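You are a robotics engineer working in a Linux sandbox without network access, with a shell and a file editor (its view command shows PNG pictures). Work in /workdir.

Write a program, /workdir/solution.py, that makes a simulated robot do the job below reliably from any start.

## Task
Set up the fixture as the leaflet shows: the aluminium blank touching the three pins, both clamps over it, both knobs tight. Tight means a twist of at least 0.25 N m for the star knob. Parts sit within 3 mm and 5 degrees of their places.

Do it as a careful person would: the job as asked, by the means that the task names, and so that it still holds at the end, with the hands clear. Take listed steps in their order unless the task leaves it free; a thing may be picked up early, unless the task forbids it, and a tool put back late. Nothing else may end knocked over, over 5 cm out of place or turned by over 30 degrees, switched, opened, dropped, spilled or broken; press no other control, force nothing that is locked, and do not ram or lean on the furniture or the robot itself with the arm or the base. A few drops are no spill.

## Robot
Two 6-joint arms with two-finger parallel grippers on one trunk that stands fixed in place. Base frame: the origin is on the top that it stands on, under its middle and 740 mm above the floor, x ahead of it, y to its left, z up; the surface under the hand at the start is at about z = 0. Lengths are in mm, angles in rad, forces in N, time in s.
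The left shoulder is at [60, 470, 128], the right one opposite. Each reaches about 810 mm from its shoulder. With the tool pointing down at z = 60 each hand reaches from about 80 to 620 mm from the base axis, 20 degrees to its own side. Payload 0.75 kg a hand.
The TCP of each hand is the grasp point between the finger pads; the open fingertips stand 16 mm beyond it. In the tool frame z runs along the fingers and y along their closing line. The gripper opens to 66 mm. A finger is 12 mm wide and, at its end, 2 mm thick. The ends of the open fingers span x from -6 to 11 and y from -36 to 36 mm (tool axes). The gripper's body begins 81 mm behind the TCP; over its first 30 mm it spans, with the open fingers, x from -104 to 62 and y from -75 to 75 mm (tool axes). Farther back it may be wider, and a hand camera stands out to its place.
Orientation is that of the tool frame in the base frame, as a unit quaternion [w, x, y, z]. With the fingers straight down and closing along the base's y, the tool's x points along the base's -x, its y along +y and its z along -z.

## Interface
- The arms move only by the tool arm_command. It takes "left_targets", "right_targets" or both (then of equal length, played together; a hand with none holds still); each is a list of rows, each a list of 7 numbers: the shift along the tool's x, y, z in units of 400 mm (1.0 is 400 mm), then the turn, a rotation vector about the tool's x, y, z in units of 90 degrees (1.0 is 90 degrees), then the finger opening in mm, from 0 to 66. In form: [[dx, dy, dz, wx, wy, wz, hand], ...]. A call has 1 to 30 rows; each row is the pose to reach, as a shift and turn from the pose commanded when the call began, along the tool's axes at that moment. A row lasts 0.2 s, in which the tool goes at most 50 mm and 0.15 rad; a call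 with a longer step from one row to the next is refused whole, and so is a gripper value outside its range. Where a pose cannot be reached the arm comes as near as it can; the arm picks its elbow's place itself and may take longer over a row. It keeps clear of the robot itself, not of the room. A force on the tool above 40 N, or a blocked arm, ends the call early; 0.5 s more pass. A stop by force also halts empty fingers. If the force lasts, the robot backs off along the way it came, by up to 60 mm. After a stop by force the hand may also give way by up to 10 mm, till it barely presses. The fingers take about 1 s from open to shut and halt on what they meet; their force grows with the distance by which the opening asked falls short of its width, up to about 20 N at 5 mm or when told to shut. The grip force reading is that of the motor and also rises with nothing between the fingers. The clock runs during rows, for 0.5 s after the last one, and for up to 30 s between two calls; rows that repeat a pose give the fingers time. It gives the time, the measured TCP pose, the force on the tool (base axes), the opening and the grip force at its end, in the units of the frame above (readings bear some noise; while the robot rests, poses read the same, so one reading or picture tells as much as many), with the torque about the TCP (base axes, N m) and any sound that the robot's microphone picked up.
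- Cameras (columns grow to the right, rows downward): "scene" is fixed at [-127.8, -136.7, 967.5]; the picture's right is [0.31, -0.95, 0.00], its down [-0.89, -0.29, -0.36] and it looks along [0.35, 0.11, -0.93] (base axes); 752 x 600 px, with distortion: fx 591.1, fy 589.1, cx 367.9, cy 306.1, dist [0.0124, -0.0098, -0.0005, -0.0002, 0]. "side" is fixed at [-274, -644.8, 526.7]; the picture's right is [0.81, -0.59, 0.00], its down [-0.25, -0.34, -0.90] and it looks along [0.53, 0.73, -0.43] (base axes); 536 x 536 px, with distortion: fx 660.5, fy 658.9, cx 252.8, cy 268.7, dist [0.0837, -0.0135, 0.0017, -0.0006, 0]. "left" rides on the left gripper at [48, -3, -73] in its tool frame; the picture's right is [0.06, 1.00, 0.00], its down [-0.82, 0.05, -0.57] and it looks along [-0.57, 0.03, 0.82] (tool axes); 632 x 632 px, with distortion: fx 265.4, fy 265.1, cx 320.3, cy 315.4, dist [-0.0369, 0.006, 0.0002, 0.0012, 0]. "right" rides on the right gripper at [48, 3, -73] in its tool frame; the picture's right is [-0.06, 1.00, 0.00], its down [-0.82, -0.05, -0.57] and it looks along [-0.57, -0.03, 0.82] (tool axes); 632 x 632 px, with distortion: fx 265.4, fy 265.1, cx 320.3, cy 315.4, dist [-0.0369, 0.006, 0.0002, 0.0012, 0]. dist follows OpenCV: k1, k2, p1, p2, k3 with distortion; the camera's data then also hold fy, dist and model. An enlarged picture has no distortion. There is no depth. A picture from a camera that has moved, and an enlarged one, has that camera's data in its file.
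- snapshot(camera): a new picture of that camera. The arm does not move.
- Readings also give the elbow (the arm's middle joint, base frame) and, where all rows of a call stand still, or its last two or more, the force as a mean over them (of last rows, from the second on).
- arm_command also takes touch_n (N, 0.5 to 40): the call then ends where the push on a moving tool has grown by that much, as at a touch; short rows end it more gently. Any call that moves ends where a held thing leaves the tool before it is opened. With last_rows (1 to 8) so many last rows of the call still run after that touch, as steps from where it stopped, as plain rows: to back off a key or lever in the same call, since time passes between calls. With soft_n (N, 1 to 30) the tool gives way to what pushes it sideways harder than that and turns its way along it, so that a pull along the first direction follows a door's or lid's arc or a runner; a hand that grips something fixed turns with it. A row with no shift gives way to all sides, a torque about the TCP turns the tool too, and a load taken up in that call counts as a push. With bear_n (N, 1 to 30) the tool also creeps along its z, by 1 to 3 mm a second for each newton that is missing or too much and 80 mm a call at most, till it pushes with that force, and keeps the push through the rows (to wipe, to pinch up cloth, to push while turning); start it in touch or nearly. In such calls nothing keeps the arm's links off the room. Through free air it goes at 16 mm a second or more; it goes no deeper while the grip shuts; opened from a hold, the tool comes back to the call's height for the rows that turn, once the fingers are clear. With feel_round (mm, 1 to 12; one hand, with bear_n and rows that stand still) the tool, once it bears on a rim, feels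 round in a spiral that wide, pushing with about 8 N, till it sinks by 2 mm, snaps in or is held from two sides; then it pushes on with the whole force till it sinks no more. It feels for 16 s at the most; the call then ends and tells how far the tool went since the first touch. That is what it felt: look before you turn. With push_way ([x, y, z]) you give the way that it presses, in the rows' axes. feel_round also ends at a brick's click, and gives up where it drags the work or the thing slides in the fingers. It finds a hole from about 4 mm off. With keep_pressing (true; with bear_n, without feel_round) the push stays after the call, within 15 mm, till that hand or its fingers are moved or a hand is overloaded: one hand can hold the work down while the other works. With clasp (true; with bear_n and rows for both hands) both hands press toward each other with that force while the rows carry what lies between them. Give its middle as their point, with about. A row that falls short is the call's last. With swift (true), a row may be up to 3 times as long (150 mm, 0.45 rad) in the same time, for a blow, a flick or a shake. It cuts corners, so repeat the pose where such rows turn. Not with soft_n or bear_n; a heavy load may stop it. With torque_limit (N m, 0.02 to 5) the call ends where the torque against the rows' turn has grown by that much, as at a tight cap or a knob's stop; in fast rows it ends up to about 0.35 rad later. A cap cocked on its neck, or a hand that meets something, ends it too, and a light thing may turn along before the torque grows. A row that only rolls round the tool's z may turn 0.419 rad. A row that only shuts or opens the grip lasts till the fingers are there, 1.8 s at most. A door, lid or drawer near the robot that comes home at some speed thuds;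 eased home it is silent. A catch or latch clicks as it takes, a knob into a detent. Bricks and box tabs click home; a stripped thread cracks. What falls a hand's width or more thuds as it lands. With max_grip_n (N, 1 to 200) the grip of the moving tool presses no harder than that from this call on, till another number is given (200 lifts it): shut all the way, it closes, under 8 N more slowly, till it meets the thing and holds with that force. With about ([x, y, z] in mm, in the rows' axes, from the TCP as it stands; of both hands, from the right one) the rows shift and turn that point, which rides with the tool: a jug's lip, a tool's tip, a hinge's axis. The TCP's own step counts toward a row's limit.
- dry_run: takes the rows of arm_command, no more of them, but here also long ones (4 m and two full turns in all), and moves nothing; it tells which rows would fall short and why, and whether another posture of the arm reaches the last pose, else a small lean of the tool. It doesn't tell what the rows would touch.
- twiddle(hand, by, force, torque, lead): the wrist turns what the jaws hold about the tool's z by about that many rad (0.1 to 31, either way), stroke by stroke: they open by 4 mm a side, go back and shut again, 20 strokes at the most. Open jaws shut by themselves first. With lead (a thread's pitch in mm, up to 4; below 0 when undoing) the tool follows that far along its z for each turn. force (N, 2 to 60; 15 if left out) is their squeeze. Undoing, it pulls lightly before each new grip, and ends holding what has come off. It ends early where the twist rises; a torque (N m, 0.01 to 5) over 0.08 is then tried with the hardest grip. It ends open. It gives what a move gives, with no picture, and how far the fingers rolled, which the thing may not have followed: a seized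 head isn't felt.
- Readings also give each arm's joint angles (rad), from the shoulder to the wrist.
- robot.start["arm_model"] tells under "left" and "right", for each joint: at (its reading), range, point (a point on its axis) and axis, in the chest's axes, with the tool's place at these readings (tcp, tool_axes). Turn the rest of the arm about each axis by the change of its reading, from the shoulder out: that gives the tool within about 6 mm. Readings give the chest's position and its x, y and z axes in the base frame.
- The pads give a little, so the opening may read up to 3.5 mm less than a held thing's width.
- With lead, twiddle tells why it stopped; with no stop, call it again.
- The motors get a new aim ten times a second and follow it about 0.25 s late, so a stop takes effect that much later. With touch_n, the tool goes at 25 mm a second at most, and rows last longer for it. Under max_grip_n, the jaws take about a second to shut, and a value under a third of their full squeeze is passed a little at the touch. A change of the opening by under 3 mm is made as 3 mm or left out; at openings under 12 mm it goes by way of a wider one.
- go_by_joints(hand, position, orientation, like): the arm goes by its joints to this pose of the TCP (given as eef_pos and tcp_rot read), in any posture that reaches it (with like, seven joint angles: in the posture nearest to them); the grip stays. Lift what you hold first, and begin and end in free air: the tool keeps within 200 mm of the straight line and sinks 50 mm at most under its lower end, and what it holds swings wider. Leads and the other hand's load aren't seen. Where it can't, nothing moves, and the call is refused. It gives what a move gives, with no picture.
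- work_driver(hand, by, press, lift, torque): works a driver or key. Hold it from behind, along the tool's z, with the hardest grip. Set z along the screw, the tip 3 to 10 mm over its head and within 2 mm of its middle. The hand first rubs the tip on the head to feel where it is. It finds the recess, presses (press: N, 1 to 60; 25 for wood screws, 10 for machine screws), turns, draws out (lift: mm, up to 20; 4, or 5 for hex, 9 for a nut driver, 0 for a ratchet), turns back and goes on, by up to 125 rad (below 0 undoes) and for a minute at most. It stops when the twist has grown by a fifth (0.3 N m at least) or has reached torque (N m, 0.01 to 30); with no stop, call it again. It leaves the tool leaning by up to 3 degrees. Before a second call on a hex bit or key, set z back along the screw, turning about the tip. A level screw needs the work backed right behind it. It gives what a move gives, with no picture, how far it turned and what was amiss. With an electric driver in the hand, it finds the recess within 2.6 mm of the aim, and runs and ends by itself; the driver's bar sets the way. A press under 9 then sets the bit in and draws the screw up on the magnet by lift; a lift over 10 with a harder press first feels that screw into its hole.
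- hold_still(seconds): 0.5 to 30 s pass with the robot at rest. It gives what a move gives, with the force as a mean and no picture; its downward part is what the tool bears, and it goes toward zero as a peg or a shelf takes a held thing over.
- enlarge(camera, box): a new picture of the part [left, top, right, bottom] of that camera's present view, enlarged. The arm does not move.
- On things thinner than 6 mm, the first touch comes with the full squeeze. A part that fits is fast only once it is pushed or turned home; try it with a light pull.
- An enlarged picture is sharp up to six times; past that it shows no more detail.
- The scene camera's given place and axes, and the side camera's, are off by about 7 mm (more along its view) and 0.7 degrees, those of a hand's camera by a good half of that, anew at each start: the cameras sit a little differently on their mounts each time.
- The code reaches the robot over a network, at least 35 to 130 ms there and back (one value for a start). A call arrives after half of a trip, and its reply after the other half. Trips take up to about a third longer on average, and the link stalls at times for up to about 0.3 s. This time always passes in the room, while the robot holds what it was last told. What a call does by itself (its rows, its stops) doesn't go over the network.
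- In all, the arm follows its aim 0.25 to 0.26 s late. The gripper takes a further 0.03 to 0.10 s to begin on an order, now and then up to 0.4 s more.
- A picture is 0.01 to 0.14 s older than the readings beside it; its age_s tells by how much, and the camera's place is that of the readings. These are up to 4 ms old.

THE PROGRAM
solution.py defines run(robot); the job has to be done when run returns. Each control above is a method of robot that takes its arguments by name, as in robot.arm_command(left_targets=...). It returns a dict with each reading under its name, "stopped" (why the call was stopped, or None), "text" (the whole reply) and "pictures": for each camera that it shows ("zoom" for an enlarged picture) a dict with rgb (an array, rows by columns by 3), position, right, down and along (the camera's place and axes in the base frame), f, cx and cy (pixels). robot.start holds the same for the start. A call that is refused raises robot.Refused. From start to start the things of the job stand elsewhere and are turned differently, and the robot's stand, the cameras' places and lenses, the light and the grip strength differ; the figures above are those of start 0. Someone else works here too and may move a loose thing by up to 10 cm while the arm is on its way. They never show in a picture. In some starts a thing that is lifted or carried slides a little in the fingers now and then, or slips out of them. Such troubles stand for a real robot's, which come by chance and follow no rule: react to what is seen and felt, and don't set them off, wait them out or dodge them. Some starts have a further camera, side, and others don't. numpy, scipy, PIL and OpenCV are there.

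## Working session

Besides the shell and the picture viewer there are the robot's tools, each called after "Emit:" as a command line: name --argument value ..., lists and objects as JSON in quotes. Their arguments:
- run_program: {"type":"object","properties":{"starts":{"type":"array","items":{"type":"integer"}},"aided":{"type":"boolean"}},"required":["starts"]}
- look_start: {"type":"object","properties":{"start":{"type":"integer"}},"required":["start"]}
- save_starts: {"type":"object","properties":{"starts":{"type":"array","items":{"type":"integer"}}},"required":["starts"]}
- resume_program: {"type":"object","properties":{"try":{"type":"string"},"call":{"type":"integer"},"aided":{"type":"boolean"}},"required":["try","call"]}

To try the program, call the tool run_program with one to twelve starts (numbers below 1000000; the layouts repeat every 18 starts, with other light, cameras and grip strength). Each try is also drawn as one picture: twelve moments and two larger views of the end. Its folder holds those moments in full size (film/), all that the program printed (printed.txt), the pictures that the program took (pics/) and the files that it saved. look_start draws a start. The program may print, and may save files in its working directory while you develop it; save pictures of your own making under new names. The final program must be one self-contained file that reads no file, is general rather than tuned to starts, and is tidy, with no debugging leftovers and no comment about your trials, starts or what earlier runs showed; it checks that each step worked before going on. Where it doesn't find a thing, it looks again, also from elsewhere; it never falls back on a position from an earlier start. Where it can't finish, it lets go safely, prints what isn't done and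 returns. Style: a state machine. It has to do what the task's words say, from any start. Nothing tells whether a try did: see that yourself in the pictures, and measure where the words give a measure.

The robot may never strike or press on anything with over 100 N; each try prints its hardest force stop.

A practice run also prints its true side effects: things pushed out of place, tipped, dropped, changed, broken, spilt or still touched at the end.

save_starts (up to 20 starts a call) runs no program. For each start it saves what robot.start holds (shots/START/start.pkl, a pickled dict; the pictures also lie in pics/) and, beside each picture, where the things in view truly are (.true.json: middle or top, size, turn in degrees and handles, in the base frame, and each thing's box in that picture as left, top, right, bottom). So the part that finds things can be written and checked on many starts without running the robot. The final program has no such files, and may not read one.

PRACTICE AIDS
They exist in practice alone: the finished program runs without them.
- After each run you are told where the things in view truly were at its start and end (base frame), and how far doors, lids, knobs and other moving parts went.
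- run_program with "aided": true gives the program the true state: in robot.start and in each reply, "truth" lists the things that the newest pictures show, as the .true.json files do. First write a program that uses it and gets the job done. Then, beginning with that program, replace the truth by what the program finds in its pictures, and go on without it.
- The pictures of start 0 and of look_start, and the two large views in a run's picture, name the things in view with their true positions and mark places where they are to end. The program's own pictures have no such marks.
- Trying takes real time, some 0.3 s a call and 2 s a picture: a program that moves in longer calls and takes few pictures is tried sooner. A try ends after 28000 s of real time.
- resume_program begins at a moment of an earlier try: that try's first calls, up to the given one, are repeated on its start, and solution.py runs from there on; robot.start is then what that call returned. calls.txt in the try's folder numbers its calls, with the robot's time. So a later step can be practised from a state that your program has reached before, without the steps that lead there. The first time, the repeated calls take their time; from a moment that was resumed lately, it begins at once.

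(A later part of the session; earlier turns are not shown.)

View /workdir/tmp/a.png

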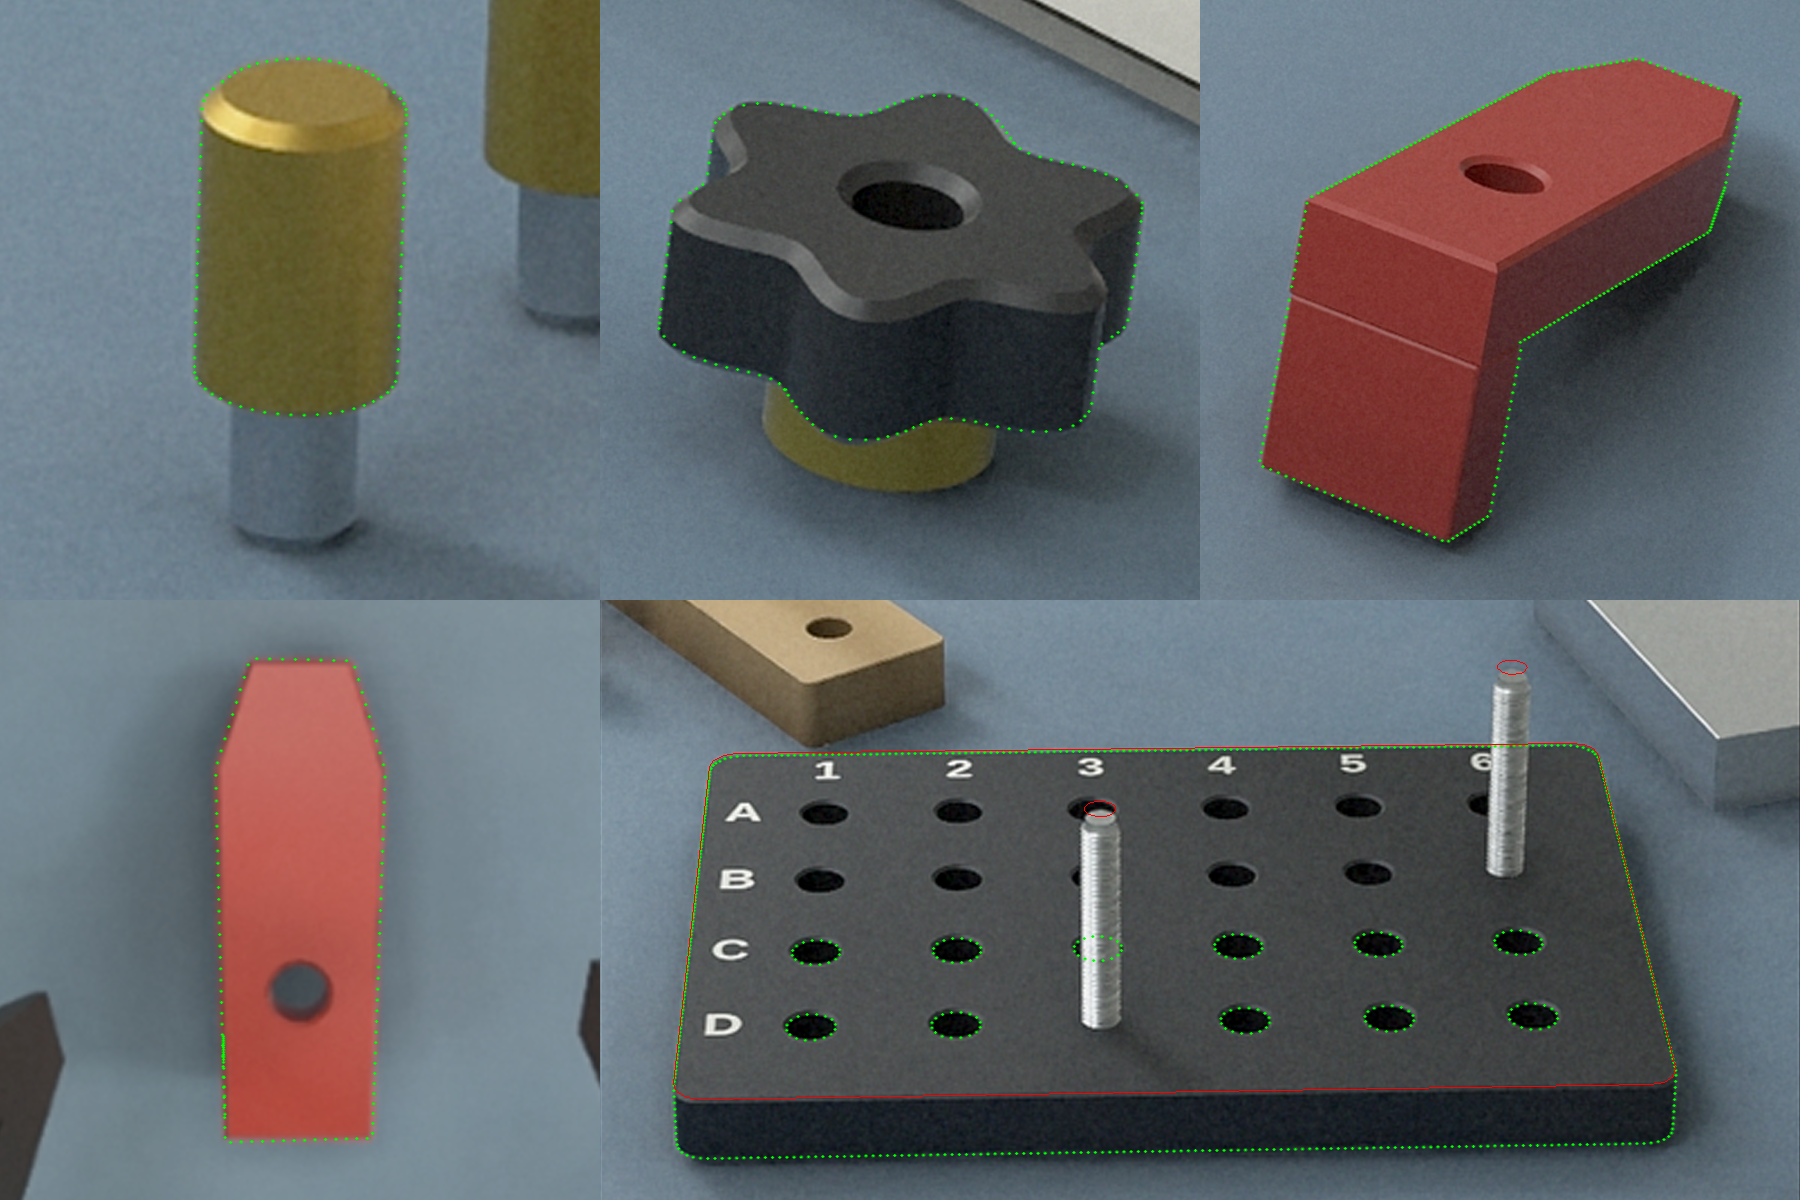

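```bash
cd /workdir && ls -la . src dev tmp runs | head -100 && wc -l src/* dev/*.py
```

```text
.:
total 40
drwxr-xr-x  9 agent agent 4096 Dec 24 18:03 .
drwxr-xr-x 22 root  root  4096 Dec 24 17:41 ..
drwxr-xr-x  2 agent agent 4096 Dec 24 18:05 dev
drwxr-xr-x  2 agent agent 4096 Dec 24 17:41 pics
drwxr-xr-x  8 agent agent 4096 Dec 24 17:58 runs
drwxr-xr-x 20 agent agent 4096 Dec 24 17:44 shots
-rw-r--r--  1 agent agent 3582 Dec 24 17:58 solution.py
drwxr-xr-x  2 agent agent 4096 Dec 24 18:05 src
drwxr-xr-x  3 agent agent 4096 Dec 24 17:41 start0
drwxr-xr-x  2 agent agent 4096 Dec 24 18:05 tmp

dev:
total 36
drwxr-xr-x 2 agent agent 4096 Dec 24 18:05 .
drwxr-xr-x 9 agent agent 4096 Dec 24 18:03 ..
-rw-r--r-- 1 agent agent 1527 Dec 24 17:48 base.py
-rw-r--r-- 1 agent agent 1857 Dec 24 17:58 base2.py
-rw-r--r-- 1 agent agent 1460 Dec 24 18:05 dbg.py
-rw-r--r-- 1 agent agent 1245 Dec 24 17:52 kin.py
-rw-r--r-- 1 agent agent 1177 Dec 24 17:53 plot.py
-rw-r--r-- 1 agent agent 6459 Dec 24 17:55 v0.py

runs:
total 32
drwxr-xr-x 8 agent agent 4096 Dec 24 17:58 .
drwxr-xr-x 9 agent agent 4096 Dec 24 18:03 ..
drwxr-xr-x 3 agent agent 4096 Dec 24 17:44 002_start1
drwxr-xr-x 4 agent agent 4096 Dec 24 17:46 003_start0
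drwxr-xr-x 4 agent agent 4096 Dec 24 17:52 004_start0
drwxr-xr-x 4 agent agent 4096 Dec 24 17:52 004_start1
drwxr-xr-x 4 agent agent 4096 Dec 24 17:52 004_start5
drwxr-xr-x 4 agent agent 4096 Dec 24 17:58 005_start0

src:
total 36
drwxr-xr-x 2 agent agent 4096 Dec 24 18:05 .
drwxr-xr-x 9 agent agent 4096 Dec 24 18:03 ..
-rw-r--r-- 1 agent agent   88 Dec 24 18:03 00_head.py
-rw-r--r-- 1 agent agent 4433 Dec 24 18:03 10_geometry.py
-rw-r--r-- 1 agent agent 4688 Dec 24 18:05 20_things.py
-rw-r--r-- 1 agent agent 7026 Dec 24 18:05 30_view.py

tmp:
total 14328
drwxr-xr-x 2 agent agent    4096 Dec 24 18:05 .
drwxr-xr-x 9 agent agent    4096 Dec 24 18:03 ..
-rw-r--r-- 1 agent agent 2329734 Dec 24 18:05 a.png
-rw-r--r-- 1 agent agent    1173 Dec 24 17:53 an1.py
-rw-r--r-- 1 agent agent    1412 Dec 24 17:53 an2.py
-rw-r--r-- 1 agent agent    1283 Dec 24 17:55 an3.py
-rw-r--r-- 1 agent agent    1441 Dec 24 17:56 an4.py
-rw-r--r-- 1 agent agent 2370396 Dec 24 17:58 b.png
-rw-r--r-- 1 agent agent 1335999 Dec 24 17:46 c.png
-rw-r--r-- 1 agent agent   89839 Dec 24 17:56 cal.pkl
-rw-r--r-- 1 agent agent    2025 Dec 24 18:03 dims.py
-rw-r--r-- 1 agent agent     763 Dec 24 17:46 grid.py
-rw-r--r-- 1 agent agent   16243 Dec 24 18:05 lib.py
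-rw-r--r-- 1 agent agent 2839331 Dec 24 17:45 m0.png
-rw-r--r-- 1 agent agent 2736873 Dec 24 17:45 m1.png
-rw-r--r-- 1 agent agent 2897549 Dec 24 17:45 m2.png
-rw-r--r-- 1 agent agent     788 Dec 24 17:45 mont.py
-rw-r--r-- 1 agent agent    1976 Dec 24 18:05 t1.py
    5 src/00_head.py
  133 src/10_geometry.py
   99 src/20_things.py
  134 src/30_view.py
   31 dev/base.py
   36 dev/base2.py
   23 dev/dbg.py
   27 dev/kin.py
   19 dev/plot.py
  113 dev/v0.py
  620 total
```

```bash
cd /workdir && cat src/00_head.py src/10_geometry.py src/20_things.py
```

```text
import math

import cv2
import numpy as np
from scipy.spatial.transform import Rotation
# ---------------------------------------------------------------- geometry
# Poses are 4 x 4 matrices; lengths are in mm, angles in rad.

X, Y, Z = np.eye(3)
DEG = math.pi / 180


def turn(vector):
    """The rotation matrix of a rotation vector."""
    return cv2.Rodrigues(np.asarray(vector, float))[0]


def turn_vector(matrix):
    return Rotation.from_matrix(matrix).as_rotvec()


def pose(place=(0, 0, 0), rotation=np.eye(3)):
    result = np.eye(4)
    result[:3, :3], result[:3, 3] = rotation, place
    return result


def level(x, y, z, yaw):
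    return pose((x, y, z), turn(Z * yaw))


def inverse(T):
    return pose(-T[:3, :3].T @ T[:3, 3], T[:3, :3].T)


def carry(T, points):
    return np.asarray(points, float) @ T[:3, :3].T + T[:3, 3]


def moved(T, step):
    """T shifted by step[:3] and turned about its own origin by step[3:], both in the outer axes."""
    return pose(T[:3, 3] + step[:3], turn(step[3:]) @ T[:3, :3])


def shifted(T, shift):
    return pose(T[:3, 3] + shift, T[:3, :3])


def step_between(A, B):
    """The step with moved(A, step) == B."""
    return np.r_[B[:3, 3] - A[:3, 3], turn_vector(B[:3, :3] @ A[:3, :3].T)]


def yaw_of(T):
    return math.atan2(T[1, 0] - T[0, 1], T[0, 0] + T[1, 1])


def wrap(angle, period=2 * math.pi):
    return (angle + period / 2) % period - period / 2


def length(vector):
    return np.linalg.norm(vector, axis=-1)


def unit(vector):
    return vector / (length(vector)[..., None] + 1e-12)


def angle_between(a, b):
    return math.acos(np.clip(unit(a) @ unit(b), -1, 1))


def swing(a, b):
    """The least rotation that takes direction a to direction b."""
    return turn(unit(np.cross(a, b)) * angle_between(a, b))


def spread(xy, z, tilt, yaw):
    """Standard deviations of a pose, from mm and degrees."""
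    return np.array([xy, xy, z, tilt * DEG, tilt * DEG, yaw * DEG])


def ring(radius, z, count=24):
    angles = np.arange(count) * 2 * math.pi / count
    return np.c_[radius * np.cos(angles), radius * np.sin(angles), np.full(count, float(z))]


def oblong(x0, x1, y0, y1, z):
    return np.array([[x0, y0, z], [x1, y0, z], [x1, y1, z], [x0, y1, z]], float)


class Solid:
    """A body made of stacks of counter-clockwise outlines, each stack from the bottom up."""

    def __init__(self, *stacks):
        corners, self.faces = [], []
        for stack in stacks:
            count = len(stack[0])
            ids = len(corners) + np.arange(len(stack) * count).reshape(-1, count)
            corners += list(np.concatenate(stack))
            self.faces += [ids[0, ::-1], ids[-1]]
            self.faces += [np.array([low[k - 1], low[k], high[k], high[k - 1]])
                           for low, high in zip(ids, ids[1:]) for k in range(count)]
        self.corners = np.array(corners)
        polygons = [self.corners[face] for face in self.faces]
        self.middles = np.array([p.mean(0) for p in polygons])
        self.normals = unit(np.array([np.cross(p, np.roll(p, -1, 0)).sum(0) for p in polygons]))
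        owner = {(a, b): k for k, face in enumerate(self.faces) for a, b in zip(face, np.roll(face, -1))}
        self.edges = np.array([(a, b, k, owner[b, a]) for (a, b), k in owner.items()])

    def facing(self, eye):
        return ((eye - self.middles) * self.normals).sum(1) > 0

    def contour(self, eye, spacing):
        """Points on the edges between faces seen and unseen from the eye, and their tangents."""
        seen = self.facing(eye)
        edges = self.edges[seen[self.edges[:, 2]] & ~seen[self.edges[:, 3]]]
        return along_edges(self.corners[edges[:, 0]], self.corners[edges[:, 1]], spacing)

    def paint(self, mask, pixels, eye):
        """Fills the body's silhouette into the mask, given the pixels of its corners."""
        fixed = np.round(np.clip(pixels, -1e4, 1e4) * 16).astype(np.int32)
        for k in np.nonzero(self.facing(eye))[0]:
            cv2.fillPoly(mask, [fixed[self.faces[k]]], 1, shift=4)
        return mask


def along_edges(starts, ends, spacing):
    counts = np.maximum(1, np.round(length(ends - starts) / spacing)).astype(int)
    which = np.repeat(np.arange(len(counts)), counts)
    share = (np.arange(counts.sum()) - (np.cumsum(counts) - counts)[which] + 0.5) / counts[which]
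    run = (ends - starts)[which]
    return starts[which] + share[:, None] * run, unit(run)


def along_loop(loop, spacing):
    return along_edges(loop, np.roll(loop, -1, 0), spacing)
# ---------------------------------------------------------------- the things of the job
# The plate's frame lies in the middle of its top face: x runs from column 1 to 6, y from row D to A.

PLATE_HALF = np.array([102.0, 73.0])
PLATE_HEIGHT = 14.0
STUD_HEIGHT = 50.0
SHANK = 13.0
BLANK_HALF = np.array([54.0, 26.0, 10.0])
CLAMP_HEIGHT = 32.0
KNOB_HEIGHT = 22.0


def hole(name):
    return np.array([30.0 * int(name[1]) - 105, 45 - 30.0 * "ABCD".index(name[0]), 0])


PIN_HOLES = ("A2", "A4", "B1")
STUDS = {"D3": 90 * DEG, "B6": 180 * DEG}           # with the way that the clamp's nose points
HOLES = np.array([hole(row + column) for row in "ABCD" for column in "123456" if row + column not in STUDS])
LABELS = np.array([hole("A" + column) + 19.5 * Y for column in "123456"]
                  + [hole(row + "1") - 18 * X for row in "ABCD"])
BLANK_SEAT = pose((hole("B1")[0] + 8 + BLANK_HALF[0], hole("A2")[1] - 8 - BLANK_HALF[1], BLANK_HALF[2]))

LIGHT = np.array([0.33, 0.34, 0.33])                # weights of red, green and blue that make an edge
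DARK = np.array([0.0, -0.3, -0.7])


def star(inset, z):
    angles = np.arange(48) * math.pi / 24
    radii = 16.6 + 2.4 * np.cos(6 * angles) - inset
    return np.c_[radii * np.cos(angles), radii * np.sin(angles), np.full(48, float(z))]


def strap(inset, z):
    side = np.array([[-24 + inset, 12 - inset], [32, 12 - inset], [46 - inset, 7 - 0.7 * inset]])
    return np.c_[np.r_[side * [1, -1], side[::-1]], np.full(6, float(z))]


def slab(z):
    corners = [[1, 1], [-1, 1], [-1, -1], [1, -1]] * (PLATE_HALF - 6)
    arcs = ring(6, z, 12)
    return np.concatenate([arcs[np.arange(3 * k, 3 * k + 4) % 12] + [*c, 0] for k, c in enumerate(corners)])


def rod(*steps):
    return [ring(radius, z) for radius, z in steps]


class Kind:
    """A kind of part: its shape, how it shows in a picture and the ways in which it can lie."""

    def __init__(self, name, stacks, shown, colour, period, rests=(), rims=()):
        self.name, self.colour, self.period = name, np.asarray(colour, float), period
        self.body, self.shown = Solid(*stacks), Solid(*shown)
        self.rims = [loop[::-1] for loop in rims]
        self.middle = (self.shown.corners.min(0) + self.shown.corners.max(0)) / 2
        self.rests = {}
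        for rest, up in dict(rests).items():
            rotation = swing(unit(np.array(up, float)), Z) if up[2] > -1 else turn(Y * math.pi)
            self.rests[rest] = shifted(pose(rotation=rotation), [*-(rotation @ self.middle)[:2], 0])
            self.rests[rest][2, 3] = -carry(pose(rotation=rotation), self.body.corners)[:, 2].min()

    def lying(self, rest, x, y, yaw):
        return level(x, y, 0, yaw) @ self.rests[rest]


PIN_HEAD = rod((8, SHANK), (8, 35.5), (6.5, 37))
PIN = Kind("pin", [rod((4, 0), (5, 1), (5, SHANK)), PIN_HEAD], [PIN_HEAD], (0.6, 0.4, -1), 0,
           {"upright": (0, 0, 1), "side": (1, 0, 0)})

BLANK_BOX = [oblong(-54, 54, -26, 26, z) for z in (-10, 10)]
BLANK = Kind("blank", [BLANK_BOX], [[oblong(-54, 54, -26, 26, z) for z in (9.7, 9.8)]], (1, 0, 0), math.pi,
             {"upright": (0, 0, 1)})

CLAMP_PARTS = [[oblong(-24, -14, -12, 12, z) for z in (0, 20)],
               [strap(0.6, 20), strap(0, 20.6), strap(0, 31.4), strap(0.6, CLAMP_HEIGHT)]]
CLAMP = Kind("clamp", CLAMP_PARTS, CLAMP_PARTS, (1, -0.6, -0.4), 2 * math.pi,
             {"upright": (-20, 0, 59.4), "left side": (0, 1, 0), "right side": (0, -1, 0),
              "back": (0, 0, -1), "heel": (1, 0, 0)})

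KNOB_STAR = [star(1, 10), star(0, 11), star(0, 21), star(1, KNOB_HEIGHT)]
KNOB = Kind("knob", [rod((10, 0), (10, 10)), KNOB_STAR], [KNOB_STAR], DARK, math.pi / 3,
            {"upright": (0, 0, 1), "back": (0, 0, -1), "side": (0, 1, 0)}, [ring(4.5, 21)])

PLATE_SLAB = [slab(-PLATE_HEIGHT), slab(-0.8), slab(0) * [*(1 - 0.8 / PLATE_HALF), 1]]
PLATE = Kind("plate", [PLATE_SLAB], [PLATE_SLAB], DARK, 2 * math.pi,
             rims=[ring(5.2, -0.6, 16) + place for place in HOLES])
STUD_RODS = Solid(*[[loop + hole(name) for loop in rod((4, 0), (4, STUD_HEIGHT))] for name in STUDS])

# A finger from its root to its tip, in the tool frame: z, least and most x, and how far its inner
# and its outer face stand out from the opening.
FINGER = np.array([[-70, -20, 20, 7.0, 26.0], [-52, -25, 26, 6.5, 25.5], [-45, -28, 29.5, 6.0, 25.5],
                   [-36, -24, 27, 5.0, 24.5], [-29, -21, 19.5, 4.3, 22.5], [16, 0.5, 10.5, 0.0, 1.5]])


def fingers(opening):
    half = opening / 2
    return Solid([oblong(x0, x1, half + inner, half + outer, z) for z, x0, x1, inner, outer in FINGER],
                 [oblong(x0, x1, -half - outer, -half - inner, z) for z, x0, x1, inner, outer in FINGER])
```

```bash
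cd /workdir && cat src/30_view.py dev/dbg.py dev/kin.py dev/base2.py dev/v0.py
```

```text
# ---------------------------------------------------------------- pictures

class View:
    """A picture and its camera. `hidden` marks the pixels that known things cover."""

    def __init__(self, picture, camera=None):
        self.rgb = np.asarray(picture["rgb"], np.float32)
        self.focal = np.array([picture["f"], picture.get("fy", picture["f"])])
        self.centre = np.array([picture["cx"], picture["cy"]])
        self.dist = np.array(picture.get("dist", np.zeros(5)), float)
        self.matrix = np.array([[self.focal[0], 0, self.centre[0]], [0, self.focal[1], self.centre[1]], [0, 0, 1]])
        self.camera = stated_camera(picture) if camera is None else camera
        self.hidden = np.zeros(self.rgb.shape[:2], np.uint8)

    def project(self, points):
        local = carry(inverse(self.camera), points)
        x, y = np.moveaxis(local[..., :2] / np.maximum(local[..., 2:], 1), -1, 0)
        k1, k2, p1, p2, k3 = self.dist
        r = np.minimum(x * x + y * y, 3.0)
        gain = 1 + r * (k1 + r * (k2 + r * k3))
        bent = [x * gain + 2 * p1 * x * y + p2 * (r + 2 * x * x), y * gain + p1 * (r + 2 * y * y) + 2 * p2 * x * y]
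        return np.stack(bent, -1) * self.focal + self.centre

    def eye(self, T):
        """The camera's place in the frame T."""
        return carry(inverse(T), self.camera[:3, 3])

    def scale(self, point):
        """Pixels to the mm at that point."""
        return self.focal[0] / max(carry(inverse(self.camera), point)[2], 20)

    def silhouette(self, solid, T):
        return solid.paint(np.zeros_like(self.hidden), self.project(carry(T, solid.corners)), self.eye(T))

    def hide(self, solid, T, margin=0.8):
        size = 2 * math.ceil(margin * self.scale(T[:3, 3])) + 1
        self.hidden |= cv2.dilate(self.silhouette(solid, T), np.ones((size, size), np.uint8))

    def colours(self, pixels):
        """The colours at an array of pixels of shape (rows, columns, 2); NaN where nothing is seen."""
        pixels = np.clip(pixels, -1e4, 1e4).astype(np.float32)
        rgb = cv2.remap(self.rgb, pixels, None, cv2.INTER_LINEAR, borderMode=cv2.BORDER_REPLICATE)
        rgb[cv2.remap(self.hidden, pixels, None, cv2.INTER_NEAREST, borderValue=1) > 0] = np.nan
        return rgb

    def chart(self, centre, half, z):
        """The picture as seen from straight above on the plane at height z, a pixel to the mm."""
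        x, y = np.meshgrid(centre[0] + np.arange(-half, half + 1.0), centre[1] + np.arange(-half, half + 1.0))
        return self.colours(self.project(np.stack([x, y, np.full_like(x, z)], -1)))


def stated_camera(picture):
    axes = np.array([picture["right"], picture["down"], picture["along"]]).T
    return pose(picture["position"], Rotation.from_matrix(axes).as_matrix())


class Sighting:
    """Where a thing was seen, the share of its edges that showed there, and the pose's weight matrix."""

    def __init__(self, T, score, weight, count):
        self.pose, self.score, self.weight, self.count = T, score, weight, count


def outline(view, kind, T):
    """The part's edges that the view should show: points, tangents and colour weights."""
    eye, spacing = view.eye(T), max(1.0, 3 / view.scale(T[:3, 3]))
    points, tangents = kind.shown.contour(eye, spacing)
    pixels, normals = edge_pixels(view, T, points, tangents)
    beyond = (pixels + 2.5 * normals).astype(np.float32)[None]
    outer = cv2.remap(view.silhouette(kind.shown, T), beyond, None, cv2.INTER_NEAREST)[0] == 0
    pieces = [(points[outer], tangents[outer], kind.colour)]
    pieces += [(*along_loop(loop, spacing), LIGHT) for loop in kind.rims
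               if unit(eye - loop.mean(0))[2] > 0.5]
    return [np.concatenate(column) for column in zip(*[(p, t, np.tile(c, (len(p), 1))) for p, t, c in pieces])]


def edge_pixels(view, T, points, tangents):
    """The pixels of edge points, and the edges' outward normals in the picture."""
    pixels = view.project(carry(T, points))
    along = unit(view.project(carry(T, points + 0.05 * tangents)) - pixels)
    return pixels, along[:, ::-1] * [-1, 1]


def seek_edges(view, pixels, normals, colours, reach):
    """How far along its normal each edge lies from where it was expected, and how strong it is."""
    step = max(0.5, reach / 8)
    count = math.ceil(reach / step) + 1
    offsets = np.arange(-count - 2, count + 3) * step
    lines = pixels[:, None] + normals[:, None] * offsets[:, None]
    aside = normals[:, None, ::-1] * [-1, 1]
    profile = sum((view.colours(lines + k * aside) * colours[:, None]).sum(-1) for k in (-1, 0, 1)) / 3
    seen = np.isfinite(profile[:, count:count + 5]).all(1)
    drop = np.nan_to_num(profile[:, :-4] + profile[:, 1:-3] - profile[:, 3:-1] - profile[:, 4:]) / 2
    offsets = offsets[2:-2]
    inner = drop[:, 1:-1]
    peaks = inner * (inner >= drop[:, :-2]) * (inner >= drop[:, 2:])
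    best = np.argmax(peaks * np.exp(-0.7 * (offsets[1:-1] / reach) ** 2), 1)
    rows = np.arange(len(best))
    before, peak, after = drop[rows, best], drop[rows, best + 1], drop[rows, best + 2]
    shift = 0.5 * (before - after) / np.minimum(before - 2 * peak + after, -1e-6)
    return offsets[best + 1] + step * np.clip(shift, -1, 1), peaks[rows, best] * seen, seen


def fit(view, kind, start, sigma, reaches=(3, 1.5, 0.8, 0.5), prior=None, edges=outline):
    """Moves the part's model onto its edges in the picture. Its pose is expected within sigma of prior."""
    prior = start if prior is None else prior
    T, score, stiffness, count = start, 0.0, np.zeros((6, 6)), 0
    pull = np.diag(1 / np.asarray(sigma) ** 2)
    for reach in reaches:
        points, tangents, colours = edges(view, kind, T)
        if len(points) < 12:
            return Sighting(T, 0.0, stiffness, 0)
        scale = view.scale(T[:3, 3])
        reach = max(1.5, reach * scale)
        pixels, normals = edge_pixels(view, T, points, tangents)
        offsets, strengths, seen = seek_edges(view, pixels, normals, colours, reach)
        count = int(seen.sum())
        if count < 12:
            return Sighting(T, 0.0, stiffness, count)
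        places = carry(T, points)
        slope = np.stack([((view.project(places + 0.01 * axis) - pixels) * normals).sum(1) / 0.01
                          for axis in (X, Y, Z)], 1)
        jacobian = np.c_[slope, np.cross(places - T[:3, 3], slope)]
        trust = np.clip((strengths - 2.5) / 8, 0, 1) / (0.6 + 0.2 * scale) ** 2
        home, step = step_between(T, prior), np.zeros(6)
        for width in (1.0, 0.7, 0.5, 0.35, 0.3):
            misses = offsets - jacobian @ step
            weights = trust / (1 + (misses / (width * reach)) ** 2) ** 2
            stiffness = jacobian.T @ (jacobian * weights[:, None])
            step = np.linalg.solve(stiffness + pull, jacobian.T @ (weights * offsets) + pull @ home)
        T = moved(T, step)
        near = np.abs(offsets - jacobian @ step) < max(0.8, 0.4 * scale)
        score = float((near & (strengths > 4)).sum() / count)
    return Sighting(T, score, stiffness, count)
import glob, json, pickle, os, sys
_src=''.join(open(f).read()+'\n\n' for f in sorted(glob.glob('/workdir/src/*.py')))
open('/workdir/tmp/lib.py','w').write(_src)
exec(compile(_src,'/workdir/tmp/lib.py','exec'))
sys.path.insert(0,'/workdir/tmp'); from grid import grid
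np.set_printoptions(precision=2,suppress=True,linewidth=170)
def load_pic(f):
    f=f.replace('.png',''); p=json.load(open(f+'.json')); p['rgb']=cv2.imread(f+'.png')[:,:,::-1].copy(); return p
def draw(view,items,zoom=1,box=None,gamma=0.75,size=None,edges=outline):
    """items: (kind, T)"""
    if box is None and size:
        px=np.concatenate([view.project(carry(T,k.body.corners)) for k,T in items]); c=(px.min(0)+px.max(0))/2; h=(px.max(0)-px.min(0)).max()*0.62
        box=[c[0]-h,c[1]-h,c[0]+h,c[1]+h]; zoom=size/(2*h)
    if box is None: box=[0,0,view.rgb.shape[1],view.rgb.shape[0]]
    o=np.array(box[:2],float); M=np.array([[zoom,0,-o[0]*zoom],[0,zoom,-o[1]*zoom]])
    im=(255*(view.rgb[:,:,::-1]/255)**gamma).astype(np.uint8)
    im[(view.hidden>0)&(cv2.erode(view.hidden,np.ones((3,3)))==0)]=(255,0,255)
    im=cv2.warpAffine(im,M,(round((box[2]-box[0])*zoom),round((box[3]-box[1])*zoom)),flags=cv2.INTER_CUBIC)
    for k,T in items:
        for p in (view.project(carry(T,edges(view,k,T)[0]))-o)*zoom:
            if np.abs(p).max()<5000: cv2.circle(im,tuple(np.int32(p*16)),14,(0,255,0),-1,cv2.LINE_AA,4)
    return im
def deg(s): s=np.array(s,float); s[3:]/=DEG; return s
import numpy as np, pickle
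from scipy.spatial.transform import Rotation as Rot
def qR(q): return Rot.from_quat([q[1],q[2],q[3],q[0]]).as_matrix()
def rv(w): return Rot.from_rotvec(w).as_matrix()
IDX=[0,1,3,4,5,6]
class Kin:
    def __init__(s,start,h):
        m=start['arm_model'][h]; c=np.array(start['chest position']); A=np.array(start['chest axes']).T
        s.at=np.array(m['at'])[IDX]; s.pt=np.array(m['point'])[IDX]@A.T+c; s.ax=np.array(m['axis'])[IDX]@A.T
        s.ax/=np.linalg.norm(s.ax,axis=1)[:,None]
        s.p0=A@np.array(m['tcp'])+c; s.R0=Rot.from_matrix(A@np.array(m['tool_axes']).T).as_matrix()
    def fk(s,q,jac=False):
        R=np.eye(3);t=np.zeros(3);P=[];X=[]
        for k in range(6):
            P.append(R@s.pt[k]+t);X.append(R@s.ax[k])
            r=rv(s.ax[k]*(q[k]-s.at[k])); t=t+R@(s.pt[k]-r@s.pt[k]); R=R@r
        p=R@s.p0+t;R=R@s.R0
        if not jac: return p,R
        X=np.array(X);P=np.array(P)
        return p,R,np.vstack([np.cross(X,p-P).T,X.T])
    def ik(s,p,R,q):
        q=np.array(q,float)
        for i in range(30):
            a,B,J=s.fk(q,True); e=np.r_[p-a,Rot.from_matrix(R@B.T).as_rotvec()]
            q+=np.linalg.solve(J,e)
            if np.abs(e).max()<1e-7: break
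        return q
import numpy as np, pickle, cv2
from scipy.spatial.transform import Rotation as Rot

def qR(q): return Rot.from_quat([q[1],q[2],q[3],q[0]]).as_matrix()
def down(yaw, pitch=0.0, roll=0.0):
    R0=np.array([[-1,0,0],[0,1,0],[0,0,-1.]])
    return Rot.from_euler('z',yaw).as_matrix()@R0@Rot.from_euler('y',pitch).as_matrix()@Rot.from_euler('x',roll).as_matrix()
LOG=[]
class Rec:
    def __init__(s,r): s._r=r; s.start=r.start; s.Refused=r.Refused; LOG.append(('start',{},r.start,None))
    def __getattr__(s,n):
        f=getattr(s._r,n)
        def g(note=None,**kw):
            r=f(**kw); LOG.append((n,kw,r,note)); return r
        return g
def dump(): pickle.dump(LOG,open('log.pkl','wb'))
class Arm:
    def __init__(s,robot,h):
        s.r=robot;s.h=h;st=robot.start
        s.p=np.array(st[h+'_eef_pos']);s.R=qR(st[h+'_tcp_rot']);s.g=66
    def go(s,p,R,g=None,hold=2,step=35,**kw):
        if g is None: g=s.g
        p=np.array(p,float)
        d=s.R.T@(p-s.p); w=Rot.from_matrix(s.R.T@R).as_rotvec()
        n=int(max(1,np.ceil(np.linalg.norm(d)/step),np.ceil(np.linalg.norm(w)/0.13)))
        rows=[list(d*k/n/400)+list(w*k/n/(np.pi/2))+[g] for k in range(1,n+1)]
        rows+= [rows[-1]]*hold
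        r=s.r.arm_command(note=(s.h,p,R),**{s.h+'_targets':rows[:30]},**kw)
        s.p=p;s.R=R;s.g=g
        P(s.h,'cmd',p.round(1),'err',(r[s.h+'_eef_pos']-p).round(1),np.degrees(Rot.from_matrix(qR(r[s.h+'_tcp_rot'])@R.T).as_rotvec()).round(2),r.get(s.h+'_mean force',r[s.h+'_force']),r['stopped'])
        return r
def P(*a): print(*a,file=open('out.txt','a'))
def zoom(robot,cam,pic,pt,half):
    v=np.array(pt)-pic['position']; u=np.array([v@pic['right'],v@pic['down']])/(v@pic['along'])*pic['f']+[pic['cx'],pic['cy']]
    w=half*pic['f']/(v@pic['along'])
    return robot.enlarge(camera=cam,box=[int(u[0]-w),int(u[1]-w),int(u[0]+w),int(u[1]+w)])
import numpy as np, cv2, math
from scipy.spatial.transform import Rotation
from scipy import ndimage
def pose(R=np.eye(3),t=(0,0,0)):
    T=np.eye(4);T[:3,:3]=R;T[:3,3]=t;return T
def rot(w): return Rotation.from_rotvec(w).as_matrix()
def rotvec(R): return Rotation.from_matrix(R).as_rotvec()
def inv(T): return pose(T[:3,:3].T,-T[:3,:3].T@T[:3,3])
def apply(T,P): return np.asarray(P,float)@T[:3,:3].T+T[:3,3]
def nudge(T,x): return T@pose(rot(x[3:]),x[:3])
def gap(A,B):
    D=inv(A)@B; return np.r_[D[:3,3],rotvec(D[:3,:3])]
class View:
    def __init__(s,pic):
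        s.rgb=pic['rgb'].astype(np.float32); s.h,s.w=s.rgb.shape[:2]
        s.f=np.array([pic['f'],pic.get('fy',pic['f'])]); s.c=np.array([pic['cx'],pic['cy']]); s.dist=np.array(pic.get('dist',np.zeros(5)),float)
        s.K=np.array([[s.f[0],0,s.c[0]],[0,s.f[1],s.c[1]],[0,0,1]])
        s.T=pose(Rotation.from_matrix(np.array([pic['right'],pic['down'],pic['along']]).T).as_matrix(),pic['position'])
        s.log=np.log(cv2.GaussianBlur(s.rgb.mean(2),(0,0),0.7)+6)
    def project(s,P):
        z=np.maximum(P[...,2],1); x=np.clip(P[...,0]/z,-2.5,2.5);y=np.clip(P[...,1]/z,-2.5,2.5)
        k1,k2,p1,p2,k3=s.dist; r=x*x+y*y; g=1+r*(k1+r*(k2+r*k3))
        return np.stack([x*g+2*p1*x*y+p2*(r+2*x*x),y*g+p1*(r+2*y*y)+2*p2*x*y],-1)*s.f+s.c
    def rays(s,px):
        u=cv2.undistortPoints(np.asarray(px,float).reshape(-1,1,2),s.K,s.dist).reshape(-1,2)
        return np.c_[u,np.ones(len(u))]
    def sample(s,ch,px,fill=np.nan):
        px=px.astype(np.float32)
        if px.ndim==2: return s.sample(ch,px[None],fill)[0]
        return cv2.remap(ch,px[...,0],px[...,1],cv2.INTER_LINEAR,borderMode=cv2.BORDER_CONSTANT,borderValue=(fill,)*3)
HOLES=np.array([[-75+30*i,45-30*j,0.] for j in range(4) for i in range(6) if (i,j) not in((2,3),(5,1))])
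def find_holes(v,C,centre,half):
    """C: camera<-plane frame"""
    g=np.arange(-half,half,1.0); X,Y=np.meshgrid(g+centre[0],g+centre[1])
    px=v.project(apply(C,np.stack([X,Y,0*X],-1)))
    im=v.sample(v.log,px); ok=np.isfinite(im); im[~ok]=0
    y,x=np.mgrid[-10:11,-10:11]; r=np.hypot(x,y)
    def mean(k): k=k.astype(np.float32); return cv2.filter2D(im,-1,k/k.sum())
    core=mean(r<3.8); ring=(r>7)&(r<9.6); a=np.arctan2(y,x)
    arcs=np.array([mean(ring&(np.cos(a-k*np.pi/4)>0.9)) for k in range(8)])
    sc=arcs.min(0)-core-0.7*(arcs.max(0)-arcs.min(0))*0.5
    sc[cv2.erode(ok.astype(np.uint8),np.ones((19,19)))==0]=0
    sm=cv2.GaussianBlur(sc,(0,0),1.5)
    pk=(sm==cv2.dilate(sm,np.ones((15,15))))&(sm>0.08)
    return np.c_[X[pk],Y[pk]],px[pk],sm[pk]
def lattice(P):
    best=None
    D=np.linalg.norm(P[:,None]-P[None],axis=2)
    for i in np.argsort(-((D>20)&(D<52)).sum(1))[:8]:
        for j in np.nonzero((D[i]>24)&(D[i]<36))[0][:2]:
            u=P[j]-P[i]; H=np.array([[u[0],-u[1],P[i,0]],[u[1],u[0],P[i,1]],[0,0,1]])
            for reach in (1,1,2,2,3,5,5):
                G=cv2.perspectiveTransform(P[None],np.linalg.inv(H))[0]; N=np.round(G)
                k=(np.abs(G-N).max(1)<(0.2 if reach<3 else 0.1))&(np.abs(N).max(1)<=reach)
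                if k.sum()<4 or np.linalg.matrix_rank(N[k]-N[k][0])<2: continue
                A=np.c_[N[k],np.ones(k.sum())]
                H=np.vstack([np.linalg.lstsq(A,P[k],rcond=None)[0].T,[0,0,1]])
                if k.sum()>=8:
                    h=cv2.findHomography(N[k],P[k])[0]
                    if h is not None: H=h
            if best is None or k.sum()>best[0].sum(): best=(k,N[k])
    return best
def find_plate(v,z=14,centre=(280,0),half=260):
    C=inv(v.T)@pose(t=(0,0,z))
    P,px,sc=find_holes(v,C,centre,half)
    if len(P)<6: return None
    b=lattice(P)
    if b is None or b[0].sum()<6: return None
    k,N=b
    ok,r,t=cv2.solvePnP(np.c_[N*30,np.zeros(len(N))],px[k].astype(float),v.K,v.dist,flags=cv2.SOLVEPNP_SQPNP)
    G=pose(rot(r.ravel()),t.ravel())
    blue=np.log((v.rgb[...,2]+6)/(v.rgb[...,0]+6))
    top=np.median(v.sample(v.log,v.project(apply(G,np.c_[N*30+10,np.zeros(len(N))])),np.nan)[:] ) 
    top=np.nanmedian(v.sample(v.log,v.project(apply(G,np.c_[N*30+10,np.zeros(len(N))]))))
    lab=np.array([[-75+30*i,64.5,0] for i in range(6)]+[[-93,45-30*j,0] for j in range(4)])
    patch=np.array([[x,y,0] for x in range(-3,4) for y in range(-4,5)])
    res=[]
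    for q in range(4):
        for i in range(-5,6):
            for j in range(-5,6):
                S=pose(t=(30*i,30*j,0))@pose(rot([0,0,q*np.pi/2]))@pose(t=(15,15,0))
                Q=apply(inv(S),np.c_[N*30,np.zeros(len(N))])
                miss=(np.linalg.norm(Q[:,None]-HOLES[None],axis=2).min(1)>1).sum()
                if miss>1: continue
                val=v.sample(v.log,v.project(apply(G@S,lab[:,None]+patch)))-top
                good=np.isfinite(val).all(1); val=val[good]
                white=((np.percentile(val,90,axis=1)>0.7)&(np.percentile(val,15,axis=1)<0.5)).sum() if good.any() else 0
                res.append((white-0.3*(good.sum()-white)-2*miss,G@S))
    if not res: return None
    res.sort(key=lambda r:-r[0])
    return res[0][1],res[0][0]-(res[1][0] if len(res)>1 else -9),k.sum()
def edge_search(v,ch,px,n,reach,sign):
    s=np.arange(-reach-1,reach+1.01,0.5)
    prof=v.sample(ch,px[:,None]+n[:,None]*s[None,:,None])
    d=(prof[:,2:]-prof[:,:-2])*sign; d=np.nan_to_num(d,nan=0); s=s[1:-1]
    k=np.argmax(d[:,1:-1]*np.exp(-0.5*(s[1:-1]/reach)**2),1)+1; i=np.arange(len(k))
    a,b,c=d[i,k-1],d[i,k],d[i,k+1]
    off=s[k]+0.5*np.clip(0.5*(a-c)/np.minimum(a-2*b+c,-1e-6),-1,1)
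    return off,b
def refine_plate(v,T,r=5.4):
    a=np.arange(20)*np.pi/10; u=np.c_[np.cos(a),np.sin(a),0*a]
    P=(HOLES[:,None]+r*u).reshape(-1,3); Tn=np.tile(np.c_[-u[:,1],u[:,0],u[:,2]],(len(HOLES),1)); U=np.tile(u,(len(HOLES),1))
    for reach in (4,3,2,2):
        px=v.project(apply(T,P)); tg=v.project(apply(T,P+0.1*Tn))-px; n=np.c_[tg[:,1],-tg[:,0]]; n/=np.linalg.norm(n,axis=1)[:,None]+1e-12
        n*=np.sign(((v.project(apply(T,P+0.1*U))-px)*n).sum(1))[:,None]
        off,st=edge_search(v,v.log,px,n,reach,1); w0=(st>0.05)*1.0
        J=np.array([((v.project(apply(nudge(T,e*1e-4),P))-px)*n).sum(1)/1e-4 for e in np.eye(6)]+[((v.project(apply(T,P+1e-3*U))-px)*n).sum(1)/1e-3]).T
        x=np.zeros(7)
        for it in range(6):
            e=off-J@x; w=w0/(1+(e/(0.25*reach))**2)
            x=np.linalg.solve(J.T@(J*w[:,None])+1e-6*np.eye(7),J.T@(w*off))
        T=nudge(T,x[:6]); P=P+U*x[6]; r+=x[6]
    return T,r,np.sqrt((w*e*e).sum()/w.sum()),w.sum()
```

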